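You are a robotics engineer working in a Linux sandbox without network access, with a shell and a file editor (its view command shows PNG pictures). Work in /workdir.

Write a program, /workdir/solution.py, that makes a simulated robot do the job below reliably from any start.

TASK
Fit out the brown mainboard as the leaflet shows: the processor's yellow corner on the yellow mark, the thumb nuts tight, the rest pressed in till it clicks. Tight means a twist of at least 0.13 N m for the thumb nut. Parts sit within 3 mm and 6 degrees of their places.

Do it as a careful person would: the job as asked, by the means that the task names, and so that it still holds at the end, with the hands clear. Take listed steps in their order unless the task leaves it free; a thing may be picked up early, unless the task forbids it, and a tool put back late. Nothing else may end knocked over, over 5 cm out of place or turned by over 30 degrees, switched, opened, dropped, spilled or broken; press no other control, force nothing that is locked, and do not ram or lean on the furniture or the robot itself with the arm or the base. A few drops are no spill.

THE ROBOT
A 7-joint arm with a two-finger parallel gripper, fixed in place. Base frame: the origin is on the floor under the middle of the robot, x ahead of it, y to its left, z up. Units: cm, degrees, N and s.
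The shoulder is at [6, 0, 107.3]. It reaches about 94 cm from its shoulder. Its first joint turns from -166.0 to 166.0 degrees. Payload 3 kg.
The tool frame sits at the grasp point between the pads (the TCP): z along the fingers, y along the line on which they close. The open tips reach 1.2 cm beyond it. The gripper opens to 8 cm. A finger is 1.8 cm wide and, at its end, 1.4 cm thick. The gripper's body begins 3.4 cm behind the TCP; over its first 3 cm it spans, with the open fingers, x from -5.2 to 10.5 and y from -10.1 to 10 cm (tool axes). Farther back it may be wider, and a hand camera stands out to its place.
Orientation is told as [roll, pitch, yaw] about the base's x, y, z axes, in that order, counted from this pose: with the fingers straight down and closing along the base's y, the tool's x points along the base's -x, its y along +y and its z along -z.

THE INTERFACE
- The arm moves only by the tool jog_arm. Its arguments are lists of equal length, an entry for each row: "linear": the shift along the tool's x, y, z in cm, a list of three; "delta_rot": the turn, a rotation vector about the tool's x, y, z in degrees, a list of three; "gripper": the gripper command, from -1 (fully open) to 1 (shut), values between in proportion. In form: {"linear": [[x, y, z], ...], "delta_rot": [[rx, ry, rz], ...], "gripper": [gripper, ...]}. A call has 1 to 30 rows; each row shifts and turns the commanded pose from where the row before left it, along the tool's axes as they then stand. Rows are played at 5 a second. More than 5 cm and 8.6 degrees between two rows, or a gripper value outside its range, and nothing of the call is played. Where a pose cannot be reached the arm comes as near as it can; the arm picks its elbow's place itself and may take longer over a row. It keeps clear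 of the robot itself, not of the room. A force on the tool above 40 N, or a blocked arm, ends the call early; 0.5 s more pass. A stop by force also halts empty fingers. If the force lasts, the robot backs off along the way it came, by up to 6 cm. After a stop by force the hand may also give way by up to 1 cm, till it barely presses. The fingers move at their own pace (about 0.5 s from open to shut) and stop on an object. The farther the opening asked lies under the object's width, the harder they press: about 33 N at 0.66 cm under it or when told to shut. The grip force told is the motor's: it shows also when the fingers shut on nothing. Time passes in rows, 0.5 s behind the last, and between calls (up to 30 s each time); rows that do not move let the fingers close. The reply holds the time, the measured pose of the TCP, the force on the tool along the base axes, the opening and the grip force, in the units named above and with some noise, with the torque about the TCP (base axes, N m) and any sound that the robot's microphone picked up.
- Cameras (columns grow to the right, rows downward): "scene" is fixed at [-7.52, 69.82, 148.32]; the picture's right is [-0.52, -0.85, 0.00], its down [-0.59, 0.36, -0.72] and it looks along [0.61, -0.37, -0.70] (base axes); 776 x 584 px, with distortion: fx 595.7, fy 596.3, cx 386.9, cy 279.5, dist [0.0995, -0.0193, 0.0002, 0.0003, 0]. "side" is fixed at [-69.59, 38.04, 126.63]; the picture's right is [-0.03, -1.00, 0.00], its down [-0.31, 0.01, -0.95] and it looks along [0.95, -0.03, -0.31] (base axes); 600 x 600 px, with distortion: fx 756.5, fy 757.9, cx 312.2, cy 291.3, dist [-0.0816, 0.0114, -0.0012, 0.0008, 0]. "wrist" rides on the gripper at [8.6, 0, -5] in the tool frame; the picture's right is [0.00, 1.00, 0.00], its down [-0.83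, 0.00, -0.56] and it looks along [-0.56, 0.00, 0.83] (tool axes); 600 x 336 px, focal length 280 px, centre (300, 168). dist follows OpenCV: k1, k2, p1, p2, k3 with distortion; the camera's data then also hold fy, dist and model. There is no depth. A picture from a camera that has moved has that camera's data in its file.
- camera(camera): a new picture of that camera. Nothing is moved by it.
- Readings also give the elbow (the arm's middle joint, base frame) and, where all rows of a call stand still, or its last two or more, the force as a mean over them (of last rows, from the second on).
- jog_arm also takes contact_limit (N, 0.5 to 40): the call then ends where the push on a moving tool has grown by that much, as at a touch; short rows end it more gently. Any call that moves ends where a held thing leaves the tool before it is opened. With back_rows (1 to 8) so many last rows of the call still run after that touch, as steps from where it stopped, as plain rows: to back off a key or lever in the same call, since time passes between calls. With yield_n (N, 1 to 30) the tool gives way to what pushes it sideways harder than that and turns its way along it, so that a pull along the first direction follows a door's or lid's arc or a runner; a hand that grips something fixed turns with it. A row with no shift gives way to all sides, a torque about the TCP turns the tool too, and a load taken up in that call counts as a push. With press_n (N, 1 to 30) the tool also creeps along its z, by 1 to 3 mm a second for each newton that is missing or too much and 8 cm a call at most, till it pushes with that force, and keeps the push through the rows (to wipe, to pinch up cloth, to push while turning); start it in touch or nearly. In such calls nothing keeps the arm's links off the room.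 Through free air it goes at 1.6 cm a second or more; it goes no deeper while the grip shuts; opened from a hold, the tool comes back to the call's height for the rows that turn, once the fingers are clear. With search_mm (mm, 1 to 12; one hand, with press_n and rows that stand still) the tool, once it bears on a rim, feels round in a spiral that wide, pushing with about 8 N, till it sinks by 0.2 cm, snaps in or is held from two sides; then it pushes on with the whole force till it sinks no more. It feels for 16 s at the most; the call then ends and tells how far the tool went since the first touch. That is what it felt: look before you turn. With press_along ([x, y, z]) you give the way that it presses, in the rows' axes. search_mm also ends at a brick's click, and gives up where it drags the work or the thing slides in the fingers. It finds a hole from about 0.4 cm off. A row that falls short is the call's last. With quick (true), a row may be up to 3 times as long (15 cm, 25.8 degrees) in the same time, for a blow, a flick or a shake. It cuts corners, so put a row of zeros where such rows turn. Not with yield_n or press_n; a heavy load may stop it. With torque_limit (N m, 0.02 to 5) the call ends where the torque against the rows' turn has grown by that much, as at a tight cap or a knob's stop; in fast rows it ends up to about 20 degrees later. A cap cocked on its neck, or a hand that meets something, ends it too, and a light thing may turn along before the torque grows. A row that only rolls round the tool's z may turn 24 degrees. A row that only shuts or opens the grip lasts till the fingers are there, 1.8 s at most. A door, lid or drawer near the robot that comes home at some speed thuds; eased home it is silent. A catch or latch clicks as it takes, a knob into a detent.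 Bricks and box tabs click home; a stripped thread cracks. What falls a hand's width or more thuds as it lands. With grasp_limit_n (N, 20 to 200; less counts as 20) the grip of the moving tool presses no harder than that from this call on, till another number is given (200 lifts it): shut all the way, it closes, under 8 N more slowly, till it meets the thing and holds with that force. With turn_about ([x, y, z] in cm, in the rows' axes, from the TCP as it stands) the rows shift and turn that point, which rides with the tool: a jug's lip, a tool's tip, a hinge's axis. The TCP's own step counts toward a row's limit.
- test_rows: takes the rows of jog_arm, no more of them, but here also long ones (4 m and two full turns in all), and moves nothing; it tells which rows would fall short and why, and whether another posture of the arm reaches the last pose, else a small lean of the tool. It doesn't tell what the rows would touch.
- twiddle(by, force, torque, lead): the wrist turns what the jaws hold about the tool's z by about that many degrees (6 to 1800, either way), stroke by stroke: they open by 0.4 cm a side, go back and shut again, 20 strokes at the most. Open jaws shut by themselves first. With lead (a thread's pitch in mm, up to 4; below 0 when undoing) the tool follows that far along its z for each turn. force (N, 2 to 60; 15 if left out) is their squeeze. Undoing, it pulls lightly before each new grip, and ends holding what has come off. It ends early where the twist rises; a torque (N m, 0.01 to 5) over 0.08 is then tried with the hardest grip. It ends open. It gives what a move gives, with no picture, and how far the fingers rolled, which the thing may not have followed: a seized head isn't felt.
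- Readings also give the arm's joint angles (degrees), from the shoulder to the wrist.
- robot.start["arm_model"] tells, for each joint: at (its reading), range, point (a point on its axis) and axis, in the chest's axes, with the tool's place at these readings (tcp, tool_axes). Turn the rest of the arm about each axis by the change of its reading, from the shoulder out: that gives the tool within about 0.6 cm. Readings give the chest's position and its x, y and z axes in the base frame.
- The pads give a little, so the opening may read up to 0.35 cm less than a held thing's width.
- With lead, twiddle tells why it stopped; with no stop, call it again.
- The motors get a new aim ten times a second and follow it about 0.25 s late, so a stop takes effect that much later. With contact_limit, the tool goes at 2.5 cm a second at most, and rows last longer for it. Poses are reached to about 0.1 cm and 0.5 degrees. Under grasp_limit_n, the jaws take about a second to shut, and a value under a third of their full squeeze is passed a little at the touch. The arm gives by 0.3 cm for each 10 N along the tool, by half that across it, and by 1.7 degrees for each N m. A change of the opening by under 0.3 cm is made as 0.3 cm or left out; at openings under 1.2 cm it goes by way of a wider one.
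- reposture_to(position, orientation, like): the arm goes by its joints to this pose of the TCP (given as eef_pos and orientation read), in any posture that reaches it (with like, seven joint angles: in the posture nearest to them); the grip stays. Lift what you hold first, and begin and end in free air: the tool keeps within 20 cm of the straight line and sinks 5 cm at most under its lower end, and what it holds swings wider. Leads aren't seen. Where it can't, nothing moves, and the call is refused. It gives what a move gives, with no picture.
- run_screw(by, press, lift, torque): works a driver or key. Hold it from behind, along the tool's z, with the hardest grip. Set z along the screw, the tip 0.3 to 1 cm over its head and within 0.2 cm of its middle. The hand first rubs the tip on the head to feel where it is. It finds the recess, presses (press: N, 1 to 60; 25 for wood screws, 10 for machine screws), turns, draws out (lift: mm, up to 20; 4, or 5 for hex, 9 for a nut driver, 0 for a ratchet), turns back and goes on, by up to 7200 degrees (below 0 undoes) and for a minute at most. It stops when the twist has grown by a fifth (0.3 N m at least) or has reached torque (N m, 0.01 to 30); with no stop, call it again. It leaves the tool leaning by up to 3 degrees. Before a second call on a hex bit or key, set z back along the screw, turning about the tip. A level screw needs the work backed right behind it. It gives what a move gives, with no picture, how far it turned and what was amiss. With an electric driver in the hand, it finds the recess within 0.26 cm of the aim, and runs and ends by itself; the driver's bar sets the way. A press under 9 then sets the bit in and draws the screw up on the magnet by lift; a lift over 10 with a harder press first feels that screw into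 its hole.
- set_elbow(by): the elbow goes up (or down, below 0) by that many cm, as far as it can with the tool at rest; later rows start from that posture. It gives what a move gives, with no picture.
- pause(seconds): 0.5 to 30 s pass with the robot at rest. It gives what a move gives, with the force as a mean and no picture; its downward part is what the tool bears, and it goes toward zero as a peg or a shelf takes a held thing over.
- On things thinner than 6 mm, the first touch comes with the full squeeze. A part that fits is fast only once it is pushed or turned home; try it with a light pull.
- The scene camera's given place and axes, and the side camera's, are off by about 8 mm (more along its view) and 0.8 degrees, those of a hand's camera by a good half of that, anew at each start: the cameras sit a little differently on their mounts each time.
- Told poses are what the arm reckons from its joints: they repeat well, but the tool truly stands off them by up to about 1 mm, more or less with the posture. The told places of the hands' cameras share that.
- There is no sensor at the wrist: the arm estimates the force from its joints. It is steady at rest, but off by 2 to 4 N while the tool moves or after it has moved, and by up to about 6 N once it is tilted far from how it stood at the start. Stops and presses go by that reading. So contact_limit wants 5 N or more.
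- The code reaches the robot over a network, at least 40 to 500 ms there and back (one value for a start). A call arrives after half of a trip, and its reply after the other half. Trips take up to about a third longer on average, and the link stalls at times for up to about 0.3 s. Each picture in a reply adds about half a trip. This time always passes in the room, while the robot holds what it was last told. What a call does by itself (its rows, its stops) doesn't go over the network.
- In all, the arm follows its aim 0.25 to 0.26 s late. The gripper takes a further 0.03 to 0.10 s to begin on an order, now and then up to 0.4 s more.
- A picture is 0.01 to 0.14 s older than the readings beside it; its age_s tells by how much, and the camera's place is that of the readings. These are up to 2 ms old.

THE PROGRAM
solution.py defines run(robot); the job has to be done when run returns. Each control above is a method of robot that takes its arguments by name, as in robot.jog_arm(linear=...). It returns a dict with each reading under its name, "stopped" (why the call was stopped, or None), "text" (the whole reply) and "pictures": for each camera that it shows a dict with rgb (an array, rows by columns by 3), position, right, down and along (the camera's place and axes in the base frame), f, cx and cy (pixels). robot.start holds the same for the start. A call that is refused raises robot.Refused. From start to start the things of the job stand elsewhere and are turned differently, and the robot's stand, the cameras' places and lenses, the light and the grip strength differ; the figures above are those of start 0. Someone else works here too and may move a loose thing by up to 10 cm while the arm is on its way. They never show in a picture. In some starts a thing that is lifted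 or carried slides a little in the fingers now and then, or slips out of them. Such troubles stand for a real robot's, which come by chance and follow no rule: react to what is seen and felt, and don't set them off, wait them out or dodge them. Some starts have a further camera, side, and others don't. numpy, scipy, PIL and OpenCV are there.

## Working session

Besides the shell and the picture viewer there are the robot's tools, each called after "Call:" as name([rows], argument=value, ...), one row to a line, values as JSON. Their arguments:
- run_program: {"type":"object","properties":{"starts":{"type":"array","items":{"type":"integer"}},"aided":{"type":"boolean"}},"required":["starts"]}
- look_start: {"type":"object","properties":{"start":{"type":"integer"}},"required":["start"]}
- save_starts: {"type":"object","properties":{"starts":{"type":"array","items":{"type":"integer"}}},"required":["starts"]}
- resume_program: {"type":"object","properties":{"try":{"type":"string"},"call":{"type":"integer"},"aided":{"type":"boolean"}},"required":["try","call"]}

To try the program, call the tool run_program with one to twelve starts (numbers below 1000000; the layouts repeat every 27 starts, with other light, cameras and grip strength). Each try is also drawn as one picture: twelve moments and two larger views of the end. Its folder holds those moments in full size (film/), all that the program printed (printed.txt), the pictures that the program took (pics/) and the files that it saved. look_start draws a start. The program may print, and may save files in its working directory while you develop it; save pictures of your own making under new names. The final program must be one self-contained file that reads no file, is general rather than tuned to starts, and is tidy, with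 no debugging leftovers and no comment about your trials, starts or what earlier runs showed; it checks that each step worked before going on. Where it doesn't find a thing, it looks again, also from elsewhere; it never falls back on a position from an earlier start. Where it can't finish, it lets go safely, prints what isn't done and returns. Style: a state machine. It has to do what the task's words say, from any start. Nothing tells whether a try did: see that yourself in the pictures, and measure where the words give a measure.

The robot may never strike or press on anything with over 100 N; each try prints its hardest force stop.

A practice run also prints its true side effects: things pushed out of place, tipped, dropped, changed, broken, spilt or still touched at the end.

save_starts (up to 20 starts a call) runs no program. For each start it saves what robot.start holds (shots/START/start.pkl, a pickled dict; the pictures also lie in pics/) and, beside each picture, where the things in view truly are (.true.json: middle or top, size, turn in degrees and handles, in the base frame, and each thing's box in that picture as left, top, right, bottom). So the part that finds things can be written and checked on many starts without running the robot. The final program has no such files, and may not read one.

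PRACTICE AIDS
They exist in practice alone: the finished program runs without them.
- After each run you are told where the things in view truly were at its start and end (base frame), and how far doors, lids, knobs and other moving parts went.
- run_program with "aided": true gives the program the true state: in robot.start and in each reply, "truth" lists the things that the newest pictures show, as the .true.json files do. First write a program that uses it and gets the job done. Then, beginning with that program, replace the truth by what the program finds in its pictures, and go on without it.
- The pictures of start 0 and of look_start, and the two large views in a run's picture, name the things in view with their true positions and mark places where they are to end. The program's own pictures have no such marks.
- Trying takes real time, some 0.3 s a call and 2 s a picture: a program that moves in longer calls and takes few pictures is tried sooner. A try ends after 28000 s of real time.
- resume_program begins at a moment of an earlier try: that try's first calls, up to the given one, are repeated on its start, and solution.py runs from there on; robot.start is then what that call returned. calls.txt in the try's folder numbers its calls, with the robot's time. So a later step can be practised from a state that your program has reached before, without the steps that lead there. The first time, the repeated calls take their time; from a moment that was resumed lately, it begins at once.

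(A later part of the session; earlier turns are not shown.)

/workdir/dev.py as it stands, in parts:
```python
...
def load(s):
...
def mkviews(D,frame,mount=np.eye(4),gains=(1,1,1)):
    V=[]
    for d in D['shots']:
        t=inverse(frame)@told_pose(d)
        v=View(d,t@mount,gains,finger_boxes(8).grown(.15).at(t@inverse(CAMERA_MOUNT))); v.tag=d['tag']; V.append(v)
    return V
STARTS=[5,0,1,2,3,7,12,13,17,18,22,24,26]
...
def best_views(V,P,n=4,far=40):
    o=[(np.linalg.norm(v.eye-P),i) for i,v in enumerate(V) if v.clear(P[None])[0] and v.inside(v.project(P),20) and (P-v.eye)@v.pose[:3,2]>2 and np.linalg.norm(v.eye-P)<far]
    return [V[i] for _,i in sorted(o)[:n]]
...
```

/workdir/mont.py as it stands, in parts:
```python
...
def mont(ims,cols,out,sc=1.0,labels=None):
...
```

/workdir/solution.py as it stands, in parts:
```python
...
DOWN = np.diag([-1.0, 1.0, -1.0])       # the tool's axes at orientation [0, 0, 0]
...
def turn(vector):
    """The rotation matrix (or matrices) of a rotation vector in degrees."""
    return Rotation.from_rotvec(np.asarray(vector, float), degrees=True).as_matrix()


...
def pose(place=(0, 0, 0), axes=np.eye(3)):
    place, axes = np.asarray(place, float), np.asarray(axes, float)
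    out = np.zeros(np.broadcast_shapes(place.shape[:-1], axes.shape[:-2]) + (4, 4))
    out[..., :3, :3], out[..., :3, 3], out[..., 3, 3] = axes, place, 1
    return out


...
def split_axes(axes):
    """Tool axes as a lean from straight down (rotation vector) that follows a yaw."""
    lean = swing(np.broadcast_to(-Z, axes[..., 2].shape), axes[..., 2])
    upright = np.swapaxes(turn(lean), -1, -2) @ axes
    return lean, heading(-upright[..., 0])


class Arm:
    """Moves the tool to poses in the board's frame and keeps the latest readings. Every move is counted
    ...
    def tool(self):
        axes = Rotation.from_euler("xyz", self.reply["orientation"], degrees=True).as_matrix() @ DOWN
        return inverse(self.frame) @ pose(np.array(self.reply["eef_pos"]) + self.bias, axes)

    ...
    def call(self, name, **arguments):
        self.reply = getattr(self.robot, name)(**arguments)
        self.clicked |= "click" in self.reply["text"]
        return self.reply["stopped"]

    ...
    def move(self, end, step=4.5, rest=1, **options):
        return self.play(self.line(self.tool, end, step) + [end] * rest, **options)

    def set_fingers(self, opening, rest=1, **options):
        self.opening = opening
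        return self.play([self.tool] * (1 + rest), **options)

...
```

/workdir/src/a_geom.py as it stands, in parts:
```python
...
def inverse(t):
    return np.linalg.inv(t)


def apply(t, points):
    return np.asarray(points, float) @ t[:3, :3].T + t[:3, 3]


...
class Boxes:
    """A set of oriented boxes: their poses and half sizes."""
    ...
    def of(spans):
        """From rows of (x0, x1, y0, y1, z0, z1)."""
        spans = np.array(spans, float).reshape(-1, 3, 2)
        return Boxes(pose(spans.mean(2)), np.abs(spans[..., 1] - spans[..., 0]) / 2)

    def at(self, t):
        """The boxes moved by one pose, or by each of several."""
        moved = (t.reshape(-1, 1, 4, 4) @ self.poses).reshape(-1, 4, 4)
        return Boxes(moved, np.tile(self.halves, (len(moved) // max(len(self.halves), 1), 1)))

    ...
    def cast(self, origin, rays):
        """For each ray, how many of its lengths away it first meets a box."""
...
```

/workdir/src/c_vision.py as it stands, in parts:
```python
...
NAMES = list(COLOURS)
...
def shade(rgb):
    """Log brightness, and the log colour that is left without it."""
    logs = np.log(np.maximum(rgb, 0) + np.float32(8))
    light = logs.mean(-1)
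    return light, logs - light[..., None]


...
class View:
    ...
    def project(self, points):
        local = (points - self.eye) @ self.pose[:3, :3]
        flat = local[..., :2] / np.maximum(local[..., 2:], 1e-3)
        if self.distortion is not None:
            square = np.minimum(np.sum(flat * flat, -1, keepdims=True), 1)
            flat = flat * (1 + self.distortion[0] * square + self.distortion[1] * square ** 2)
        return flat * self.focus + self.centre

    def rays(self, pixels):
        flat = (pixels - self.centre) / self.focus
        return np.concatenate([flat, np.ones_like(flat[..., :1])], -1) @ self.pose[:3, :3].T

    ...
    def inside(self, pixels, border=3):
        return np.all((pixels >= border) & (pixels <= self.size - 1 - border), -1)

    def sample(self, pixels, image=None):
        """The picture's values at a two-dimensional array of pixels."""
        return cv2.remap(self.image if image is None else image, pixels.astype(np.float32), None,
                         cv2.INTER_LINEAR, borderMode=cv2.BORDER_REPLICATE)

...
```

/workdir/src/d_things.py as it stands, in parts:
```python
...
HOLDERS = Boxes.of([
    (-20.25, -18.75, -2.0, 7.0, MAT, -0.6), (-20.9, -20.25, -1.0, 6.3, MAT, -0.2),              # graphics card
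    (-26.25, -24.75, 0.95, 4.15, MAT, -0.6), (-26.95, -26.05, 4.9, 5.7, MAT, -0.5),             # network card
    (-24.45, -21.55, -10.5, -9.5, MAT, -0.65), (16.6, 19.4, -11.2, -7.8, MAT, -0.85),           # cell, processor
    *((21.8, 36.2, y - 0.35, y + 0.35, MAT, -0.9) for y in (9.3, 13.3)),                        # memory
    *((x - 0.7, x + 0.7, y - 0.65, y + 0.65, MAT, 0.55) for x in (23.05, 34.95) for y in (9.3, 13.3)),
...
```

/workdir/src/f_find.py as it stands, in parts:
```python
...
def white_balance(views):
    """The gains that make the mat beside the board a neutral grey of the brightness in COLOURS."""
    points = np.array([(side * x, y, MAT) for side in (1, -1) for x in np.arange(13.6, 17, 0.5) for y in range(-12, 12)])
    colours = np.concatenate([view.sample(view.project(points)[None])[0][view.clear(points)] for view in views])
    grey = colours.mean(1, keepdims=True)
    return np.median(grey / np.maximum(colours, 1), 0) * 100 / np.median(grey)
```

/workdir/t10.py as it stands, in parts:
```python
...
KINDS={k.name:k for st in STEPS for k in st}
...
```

Call:
resume_program(try="009_start5", call=149, aided=true)

```text
start 5: the program ran to its end; ended at 375 s after 90 calls; force stops 0; side effects: none; picture: runs/012_start5/film.png
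truly, at the start (base frame, cm): processor middle [56.6, 19.1, 74.4], turned -45.0 degrees; finned cooler middle [65.8, 23.3, 75.0], turned -45.0 degrees; thumb nut middle [65.3, 6.4, 75.3], turned 176.0 degrees; thumb nut middle [70.1, 35.9, 75.3], turned -14.0 degrees; thumb nut middle [78.9, 18.2, 75.3], turned 41.0 degrees; thumb nut middle [52.7, 13.8, 73.9], turned 155.0 degrees; orange fan middle [72.5, 15.6, 74.1], turned -101.0 degrees; memory stick middle [77.6, 24.6, 75.2], turned -45.0 degrees; memory stick middle [80.5, 27.4, 75.2], turned -45.0 degrees; graphics card middle [36.8, 53.5, 76.8], turned -45.0 degrees; network card middle [33.7, 58.7, 76.2], turned -45.0 degrees; blue drive middle [28.4, 59.6, 74.0], turned -53.0 degrees; square heat sink middle [20.6, 51.1, 74.1], turned -130.0 degrees; narrow heat sink middle [28.4, 72.9, 74.4], turned -81.0 degrees; coin cell middle [27.2, 47.7, 74.4], turned -45.0 degrees
truly, at the end (base frame, cm): processor middle [55.7, 36.6, 75.5], turned -45.0 degrees; finned cooler middle [55.7, 36.6, 77.3], turned -45.0 degrees; thumb nut middle [65.3, 6.5, 75.3], turned 176.0 degrees; thumb nut middle [55.7, 31.1, 78.2], turned 171.0 degrees; thumb nut middle [78.9, 18.3, 75.3], turned 41.0 degrees; thumb nut middle [52.7, 13.8, 73.9], turned 155.0 degrees; orange fan middle [72.5, 15.6, 74.1], turned -101.0 degrees; memory stick middle [77.6, 24.6, 75.2], turned -45.0 degrees; memory stick middle [80.5, 27.4, 75.2], turned -45.0 degrees; graphics card middle [36.9, 53.5, 76.8], turned -45.0 degrees; network card middle [33.6, 58.8, 76.2], turned -45.0 degrees; blue drive middle [51.0, 42.4, 75.6], turned -45.0 degrees; square heat sink middle [39.3, 39.7, 75.7], turned -45.0 degrees; narrow heat sink middle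 [59.9, 32.3, 76.0], turned 135.0 degrees; coin cell middle [42.0, 36.2, 76.0], turned -45.0 degrees; brown mainboard middle [50.6, 38.6, 75.7], turned -45.0 degrees
own 239.8 0.12 [2.2, -0.6, 0.5] [55.75, 30.96, 80.33] [0.2, 0.0, -65.9] 1.7 ([55.7, 31.1, 78.5], 65.0) None 
own 248.7 0.0 [2.1, 1.1, 1.5] [55.72, 31.01, 80.32] [0.2, 0.2, -65.8] 1.66 ([55.7, 31.1, 78.5], 145.0) None 
own 255.4 0.11 [-1.2, -1.5, 1.1] [55.65, 31.02, 80.32] [-0.4, -0.2, -163.4] 1.69 ([55.7, 31.1, 78.5], 127.0) stopped in row 3: the torque grew by the amount asked; the commanded pose is now the measured one 
own 263.3 0.16 [3.4, 1.6, -0.1] [55.63, 31.03, 80.23] [0.2, 0.0, 3.6] 1.69 ([55.7, 31.1, 78.4], -149.0) None 
own 271.8 0.12 [-0.5, 0.2, 1.4] [55.64, 31.03, 80.34] [-0.1, -0.1, -147.4] 1.66 ([55.7, 31.1, 78.4], 139.0) stopped in row 5: the torque grew by the amount asked; the commanded pose is now the measured one 
[0.08 0.09 0.08 0.07 0.1 ]
own 277.2 0.11 [0.2, -0.8, 1.6] [55.63, 31.06, 80.31] [-0.1, 0.1, -136.4] 1.68 ([55.7, 31.1, 78.4], 78.0) stopped in row 4: the torque grew by the amount asked; the commanded pose is now the measured one 
[0.04 0.05 0.04 0.03 0.03]
own 287.8 0.04 [-0.6, 0.5, -0.8] [55.61, 30.99, 80.28] [0.1, 0.2, -128.6] 1.69 ([55.7, 31.1, 78.4], 25.0) stopped in row 4: the torque grew by the amount asked; the commanded pose is now the measured one 
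tw 334.6 0.04 [0.5, 0.5, 0.3] [55.68, 31.01, 80.12] [-0.3, 0.0, 144.5] 2.79 ([55.7, 31.1, 78.3], -153.0) None ['fingers rolled: 540.0', 'strokes: 5']
clock: 334.6
eef_pos: [55.68, 31.01, 80.12]
orientation: [-0.3, 0.0, 144.5]
contact_force: [0.5, 0.5, 0.3]
mean force: [0.05, 0.72, 0.13]
wrist_torque: [0.25, -0.06, 0.04]
grip_width: 2.79
finger_force: 0.0
joint angles: [-20.3, 50.2, 53.4, 114.6, -57.7, 46.6, -76.8]
elbow: [33.99, -3.3, 123.81]
chest position: [0.02, -0.0, 107.31]
chest axes: [[1.0, 0.0, 0.0], [0.0, 1.0, 0.0], [0.0, 0.0, 1.0]]
stops so far: 2, the hardest at 40 N
fingers rolled: 540.0
strokes: 5
3 [0.07 0.06 0.08 0.08 0.09]
static 339.4 0.06 [1.2, -0.1, -0.3] [55.66, 31.01, 80.32] [-0.1, 0.1, -158.6] 1.69 ([55.7, 31.1, 78.3], -156.0) None 
3 [0.13 0.11 0.11 0.11 0.1 ]
static 346.6 0.13 [0.5, -1.2, 1.3] [55.66, 31.01, 80.31] [-0.1, 0.1, -161.5] 1.69 ([55.7, 31.1, 78.3], -159.0) None 
10 [0.13 0.17 0.15 0.13 0.16]
static 353.8 0.13 [-1.4, -1.3, -1.0] [55.66, 31.01, 80.31] [-0.1, 0.1, -171.6] 1.69 ([55.7, 31.1, 78.3], -169.0) None 
20 [0.05 0.08 0.06 0.07 0.07]
static 360.9 0.07 [-0.7, 1.4, 1.2] [55.66, 31.01, 80.31] [-0.1, 0.1, 168.5] 1.69 ([55.7, 31.1, 78.2], 171.0) None 
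free [0.23 0.26 0.25 0.26 0.22]
```

```bash
cd /workdir && cat src/[a-e]_*.py > solution.py && cat >> solution.py <<'EOF'
np.set_printoptions(suppress=True, precision=2, linewidth=200)
def nut(r):
    t=r['truth']; t=t['things'] if isinstance(t,dict) and 'things' in t else t
    if isinstance(t,dict): t=sum((v['things'] if isinstance(v,dict) else v for v in t.values()),[])
    q=[q for q in t if q['name']=='thumb nut' and q['centre'][2]>77]
    return (q[0]['centre'],q[0]['yaw']) if q else None
def run(robot):
    arm=Arm(robot); arm.set_fingers(2.7)
    yaw=split_axes(arm.tool[:3,:3])[1]
    home=pose([55.68,31.0,80.3],turn(Z*yaw)@DOWN); arm.move(home); arm.move(home)
    def jog(n,rz,g,**k): arm.call('jog_arm',linear=[[0,0,0]]*n,delta_rot=[[0,0,rz/n]]*n,gripper=[g]*n,**k); return arm.reply
    def rep(tag):
        b=arm.reply; print(tag,b['clock'],b['wrist_torque'][2],b['contact_force'],b['eef_pos'],b['orientation'],b['joint angles'][::2],nut(robot.camera(camera='wrist')),b['stopped'],b['text'].split('\n')[13:] if 'tw' in tag else '')
    jog(5,-120,.33)
    for i in range(10):
        rolls=[0]+[24]*10+[0]*3+[-24]*10+[0,0]; g=[1]*13+[.33]*13
        arm.call('jog_arm',linear=[[0,0,0]]*26,delta_rot=[[0,0,r] for r in rolls],gripper=g)
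        if i in(0,4,7,8,9): rep('own')
    for g in (1,.33,1,.33):
        jog(1,0,g); T=[jog(2,20,g)['wrist_torque'][2] for _ in range(7)]
        print(g,T,np.mean(T).round(3),np.std(T).round(3)); rep('after'); jog(1,0,.33); jog(6,-140,.33)
    jog(5,120,.33)
    arm.call('twiddle',by=300,lead=0.8,torque=0.14,force=40); rep('tw')
EOF
```

```text
(no output)
```

Call:
resume_program(try="009_start5", call=149, aided=true)

```text
start 5: the program ran to its end; ended at 355 s after 66 calls; force stops 0; side effects: none; picture: runs/013_start5/film.png
truly, at the start (base frame, cm): processor middle [56.6, 19.1, 74.4], turned -45.0 degrees; finned cooler middle [65.8, 23.3, 75.0], turned -45.0 degrees; thumb nut middle [65.3, 6.4, 75.3], turned 176.0 degrees; thumb nut middle [70.1, 35.9, 75.3], turned -14.0 degrees; thumb nut middle [78.9, 18.2, 75.3], turned 41.0 degrees; thumb nut middle [52.7, 13.8, 73.9], turned 155.0 degrees; orange fan middle [72.5, 15.6, 74.1], turned -101.0 degrees; memory stick middle [77.6, 24.6, 75.2], turned -45.0 degrees; memory stick middle [80.5, 27.4, 75.2], turned -45.0 degrees; graphics card middle [36.8, 53.5, 76.8], turned -45.0 degrees; network card middle [33.7, 58.7, 76.2], turned -45.0 degrees; blue drive middle [28.4, 59.6, 74.0], turned -53.0 degrees; square heat sink middle [20.6, 51.1, 74.1], turned -130.0 degrees; narrow heat sink middle [28.4, 72.9, 74.4], turned -81.0 degrees; coin cell middle [27.2, 47.7, 74.4], turned -45.0 degrees
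truly, at the end (base frame, cm): processor middle [55.7, 36.4, 75.5], turned -45.0 degrees; finned cooler middle [55.8, 36.5, 77.3], turned -45.0 degrees; thumb nut middle [65.3, 6.5, 75.3], turned 176.0 degrees; thumb nut middle [55.7, 30.9, 78.1], turned -52.0 degrees; thumb nut middle [79.0, 18.3, 75.3], turned 41.0 degrees; thumb nut middle [52.7, 13.8, 73.9], turned 155.0 degrees; orange fan middle [72.5, 15.7, 74.1], turned -101.0 degrees; memory stick middle [77.7, 24.6, 75.2], turned -45.0 degrees; memory stick middle [80.5, 27.5, 75.2], turned -45.0 degrees; graphics card middle [36.9, 53.5, 76.8], turned -45.0 degrees; network card middle [33.7, 58.8, 76.2], turned -45.0 degrees; blue drive middle [51.1, 42.3, 75.6], turned -45.0 degrees; square heat sink middle [39.3, 39.7, 75.7], turned -45.0 degrees; narrow heat sink middle [59.9, 32.2, 76.0], turned 135.0 degrees; coin cell middle [42.0, 36.1, 76.0], turned -45.0 degrees; brown mainboard middle [50.6, 38.5, 75.7], turned -45.0 degrees
own 241.0 0.2 [1.0, -1.6, -0.4] [55.67, 31.04, 80.31] [-0.1, 0.1, -165.5] [-1.9, 33.1, -34.7, -139.6] ([55.7, 31.1, 78.6], 105.0) None 
own 266.1 0.13 [-1.3, 0.6, 0.5] [55.68, 31.03, 80.3] [-0.4, 0.1, -165.3] [-3.3, 34.5, -35.8, -139.2] ([55.7, 31.1, 78.3], -137.0) None 
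own 284.7 0.14 [-1.5, -1.0, 0.8] [55.66, 31.03, 80.32] [-0.3, -0.2, -165.5] [-2.9, 34.2, -35.1, -139.5] ([55.7, 31.1, 78.2], -138.0) None 
own 291.1 0.11 [-0.3, -0.6, 1.6] [55.71, 31.03, 80.32] [0.0, 0.1, -165.6] [-3.1, 34.4, -36.2, -138.5] ([55.7, 31.1, 78.1], -19.0) None 
own 297.3 0.11 [-0.5, 1.1, 2.6] [55.67, 31.04, 80.31] [-0.2, 0.1, -165.6] [-2.9, 34.1, -35.7, -138.9] ([55.7, 31.1, 78.1], -49.0) None 
1 [0.23, 0.37, 0.13, 0.26, 0.33, 0.12, 0.27] 0.244 0.087
after 305.7 0.27 [1.8, -1.3, 0.3] [55.73, 31.03, 80.34] [0.0, -0.4, 54.9] [22.4, 9.1, -9.1, -16.9] ([55.7, 31.0, 78.1], -50.0) None 
0.33 [0.1, 0.16, 0.18, 0.15, 0.17, 0.16, 0.14] 0.151 0.024
after 316.7 0.14 [-1.5, 0.2, -0.6] [55.71, 31.02, 80.35] [0.2, -0.3, 54.4] [22.7, 8.9, -8.6, -16.6] ([55.7, 31.0, 78.1], -50.0) None 
1 [-0.02, 0.19, -0.01, 0.24, 0.33, 0.21, 0.31] 0.179 0.131
after 327.9 0.31 [3.2, 0.8, 0.0] [55.72, 30.99, 80.34] [0.0, 0.0, 54.5] [23.0, 8.6, -8.8, -16.7] ([55.7, 31.0, 78.1], -52.0) None 
0.33 [-0.11, 0.13, 0.05, 0.1, 0.11, 0.19, 0.06] 0.076 0.087
after 339.4 0.06 [1.1, 0.1, 0.6] [55.68, 31.05, 80.34] [0.4, -0.1, 54.1] [21.6, 9.9, -9.4, -15.9] ([55.7, 31.0, 78.1], -52.0) None 
tw 354.7 0.03 [-1.8, -0.8, -1.3] [55.7, 30.9, 80.39] [0.1, -0.4, 72.4] [18.0, 13.3, -13.2, -31.7] ([55.7, 30.9, 78.1], -52.0) the twist at the wrist rose to the torque asked for ['fingers rolled: 0.0', 'strokes: 2', 'stopped: the twist at the wrist rose to the torque asked for']
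```

```bash
cd /workdir && cat > t13.py <<'EOF'
from t10 import *
from collections import defaultdict
def scene2(s):
    D=load(s); fr,m,g=pickle.load(open('frames.pkl','rb'))[s]; g=white_balance(mkviews(D,fr,m)[:5]); V=mkviews(D,fr,m,g)
    return V,[(t['name'],inverse(fr)@pose(t['centre'],turn(Z*t['yaw'])),t) for t in D['truth']]
if __name__=='__main__':
  C=defaultdict(list)
  for s in STARTS[1:]:
    V,T=scene2(s)
    for name,P,t in T:
        if t.get('tilt',0)>3 or name not in KINDS: continue
        k=KINDS[name]; others=Boxes.of([])
        for n2,P2,t2 in T:
            if t2 is not t and n2 in KINDS: others=others+(KINDS[n2].body.at(P2) if t2.get('tilt',0)<4 else Boxes(pose(P2[:3,3])[None],np.array([t2['size']])*0+KINDS[n2].radius*.7))
        for v in best_views(V,P[:3,3],3):
            c=v.project(apply(P,k.shape.corners)); lo,hi=c.min(0),c.max(0)
            px=np.random.rand(500,2)*(hi-lo)+lo; px=px[v.inside(px)]
            eye=apply(inverse(P),v.eye); F=[]
            for d in((0,0),(2,0),(-2,0),(0,2),(0,-2)):
                dep,f=k.shape.cast(eye,v.rays(px+d)@P[:3,:3]); F.append(np.where(np.isfinite(dep),f,-1))
            F=np.array(F); col=np.where(F>=0,k.shape.colours[F],-1)
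            ok=(col==col[0]).all(0)&(F[0]>=0)&~np.isfinite((others+HOLDERS+v.fingers).cast(v.eye,v.rays(px)))
            rgb=v.sample(px[None])[0]
            for a,b,f in zip(col[0][ok],rgb[ok],F[0][ok]): C[name,NAMES[a],'top' if k.shape.normals[f][2]>.7 else 'side'].append(b)
  for key in sorted(C):
    c=np.array(C[key]); l,h=shade(c)
    if len(c)<40: continue
    print(f'{key[0][:14]:14} {key[1]:6} {key[2]:4} {len(c):5}',np.median(c,0).round(),'L',(np.exp(np.percentile(l,[3,20,50,80,97]))-8).round(),'hue',np.median(h,0).round(2),'|h|',np.percentile(np.linalg.norm(h,axis=1),[10,50,90]).round(2))
EOF
OMP_NUM_THREADS=1 python t13.py
```

```text
blue drive     blue   side  1224 [27. 41. 64.] L [14. 31. 42. 53. 97.] hue [-0.35 -0.01  0.36] |h| [0.35 0.51 0.61]
blue drive     blue   top   6461 [ 53.  87. 130.] L [ 33.  46.  87. 105. 179.] hue [-0.41 -0.    0.41] |h| [0.14 0.58 0.71]
blue drive     gold   top    181 [87. 68. 28.] L [ 26.  39.  54.  88. 154.] hue [ 0.42  0.2  -0.62] |h| [0.59 0.78 0.92]
coin cell      metal  side   307 [70. 69. 64.] L [ 47.  49.  68.  98. 138.] hue [ 0.03  0.01 -0.05] |h| [0.03 0.06 0.08]
coin cell      metal  top    433 [98. 96. 93.] L [ 48.  71.  96. 114. 146.] hue [ 0.02  0.01 -0.03] |h| [0.01 0.04 0.07]
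finned cooler  metal  side  1257 [59. 59. 59.] L [ 19.  44.  59.  71. 149.] hue [-0.  0. -0.] |h| [0.01 0.01 0.04]
finned cooler  metal  top   5888 [86. 81. 80.] L [ 17.  48.  82. 154. 215.] hue [ 0.02 -0.   -0.02] |h| [0.01 0.04 0.11]
finned cooler  slate  top     43 [38. 38. 38.] L [ 22.  29.  38.  50. 139.] hue [ 0.01 -0.   -0.01] |h| [0.01 0.03 0.06]
graphics card  metal  side   295 [43. 44. 43.] L [ 16.  31.  43.  72. 114.] hue [ 0.01  0.   -0.01] |h| [0.01 0.03 0.06]
graphics card  navy   side   168 [21. 22. 24.] L [11. 16. 22. 29. 64.] hue [-0.05 -0.02  0.07] |h| [0.02 0.09 0.17]
graphics card  white  side   854 [117. 115. 108.] L [ 66.  87. 113. 127. 164.] hue [ 0.04  0.01 -0.05] |h| [0.05 0.06 0.09]
graphics card  white  top   1194 [155. 150. 145.] L [ 75. 115. 150. 178. 207.] hue [ 0.03  0.   -0.04] |h| [0.03 0.05 0.07]
memory stick   red    side  6030 [67. 22. 20.] L [19. 25. 32. 44. 69.] hue [ 0.61 -0.28 -0.34] |h| [0.6  0.75 0.91]
memory stick   red    top   4231 [112.  36.  33.] L [32. 40. 52. 65. 80.] hue [ 0.72 -0.32 -0.4 ] |h| [0.64 0.88 0.99]
memory stick   white  side  2986 [68. 63. 58.] L [ 26.  44.  63.  85. 108.] hue [ 0.06  0.   -0.06] |h| [0.07 0.09 0.12]
narrow heat si teal   side  1745 [21. 43. 41.] L [12. 24. 34. 51. 82.] hue [-0.39  0.21  0.17] |h| [0.26 0.48 0.6 ]
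narrow heat si teal   top   3463 [24. 54. 52.] L [  7.  19.  41.  73. 109.] hue [-0.4   0.23  0.18] |h| [0.27 0.5  0.91]
orange fan     black  side  1014 [21. 21. 20.] L [12. 15. 21. 27. 36.] hue [ 0.02  0.   -0.02] |h| [0.01 0.03 0.06]
orange fan     black  top   3647 [30. 27. 24.] L [ 4. 19. 27. 41. 64.] hue [ 0.03 -0.01 -0.03] |h| [0.02 0.05 0.64]
orange fan     orange top   5419 [89. 43. 16.] L [ 3. 15. 41. 62. 93.] hue [ 0.67  0.03 -0.7 ] |h| [0.31 0.98 1.17]
processor      gold   top    159 [184. 148.  47.] L [ 64.  88. 112. 122. 141.] hue [ 0.49  0.28 -0.77] |h| [0.63 0.95 1.2 ]
processor      green  top    262 [29. 46. 33.] L [17. 24. 35. 73. 97.] hue [-0.13  0.17 -0.03] |h| [0.09 0.22 0.39]
processor      metal  top   1929 [142. 138. 136.] L [ 64. 100. 139. 165. 187.] hue [ 0.02  0.   -0.02] |h| [0.02 0.03 0.06]
square heat si teal   side  1907 [21. 44. 42.] L [12. 24. 34. 45. 74.] hue [-0.39  0.21  0.17] |h| [0.27 0.48 0.61]
square heat si teal   top   8889 [24. 53. 50.] L [  8.  24.  40.  65. 100.] hue [-0.43  0.24  0.19] |h| [0.3  0.53 0.82]
thumb nut      gold   side 15268 [73. 57. 22.] L [28. 37. 47. 58. 82.] hue [ 0.41  0.19 -0.59] |h| [0.49 0.74 0.86]
thumb nut      gold   top  20902 [79. 60. 20.] L [ 29.  34.  47.  79. 183.] hue [ 0.48  0.22 -0.7 ] |h| [0.39 0.88 0.98]
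```

```bash
cd /workdir && cat > t14.py <<'EOF'
from t13 import *
ims=[];L=[]
for s,idx in ((22,'L'),(7,'L'),(13,'L'),(18,'R')):
    V,T=scene2(s)
    for v in [v for v in V if v.tag==idx]: ims.append(np.clip(v.image*1.3,0,255).astype(np.uint8)[:,:,::-1]); L.append(s)
mont(ims,3,'view/m.jpg',.9,L)
EOF
OMP_NUM_THREADS=1 python t14.py
```

```text
(no output)
```

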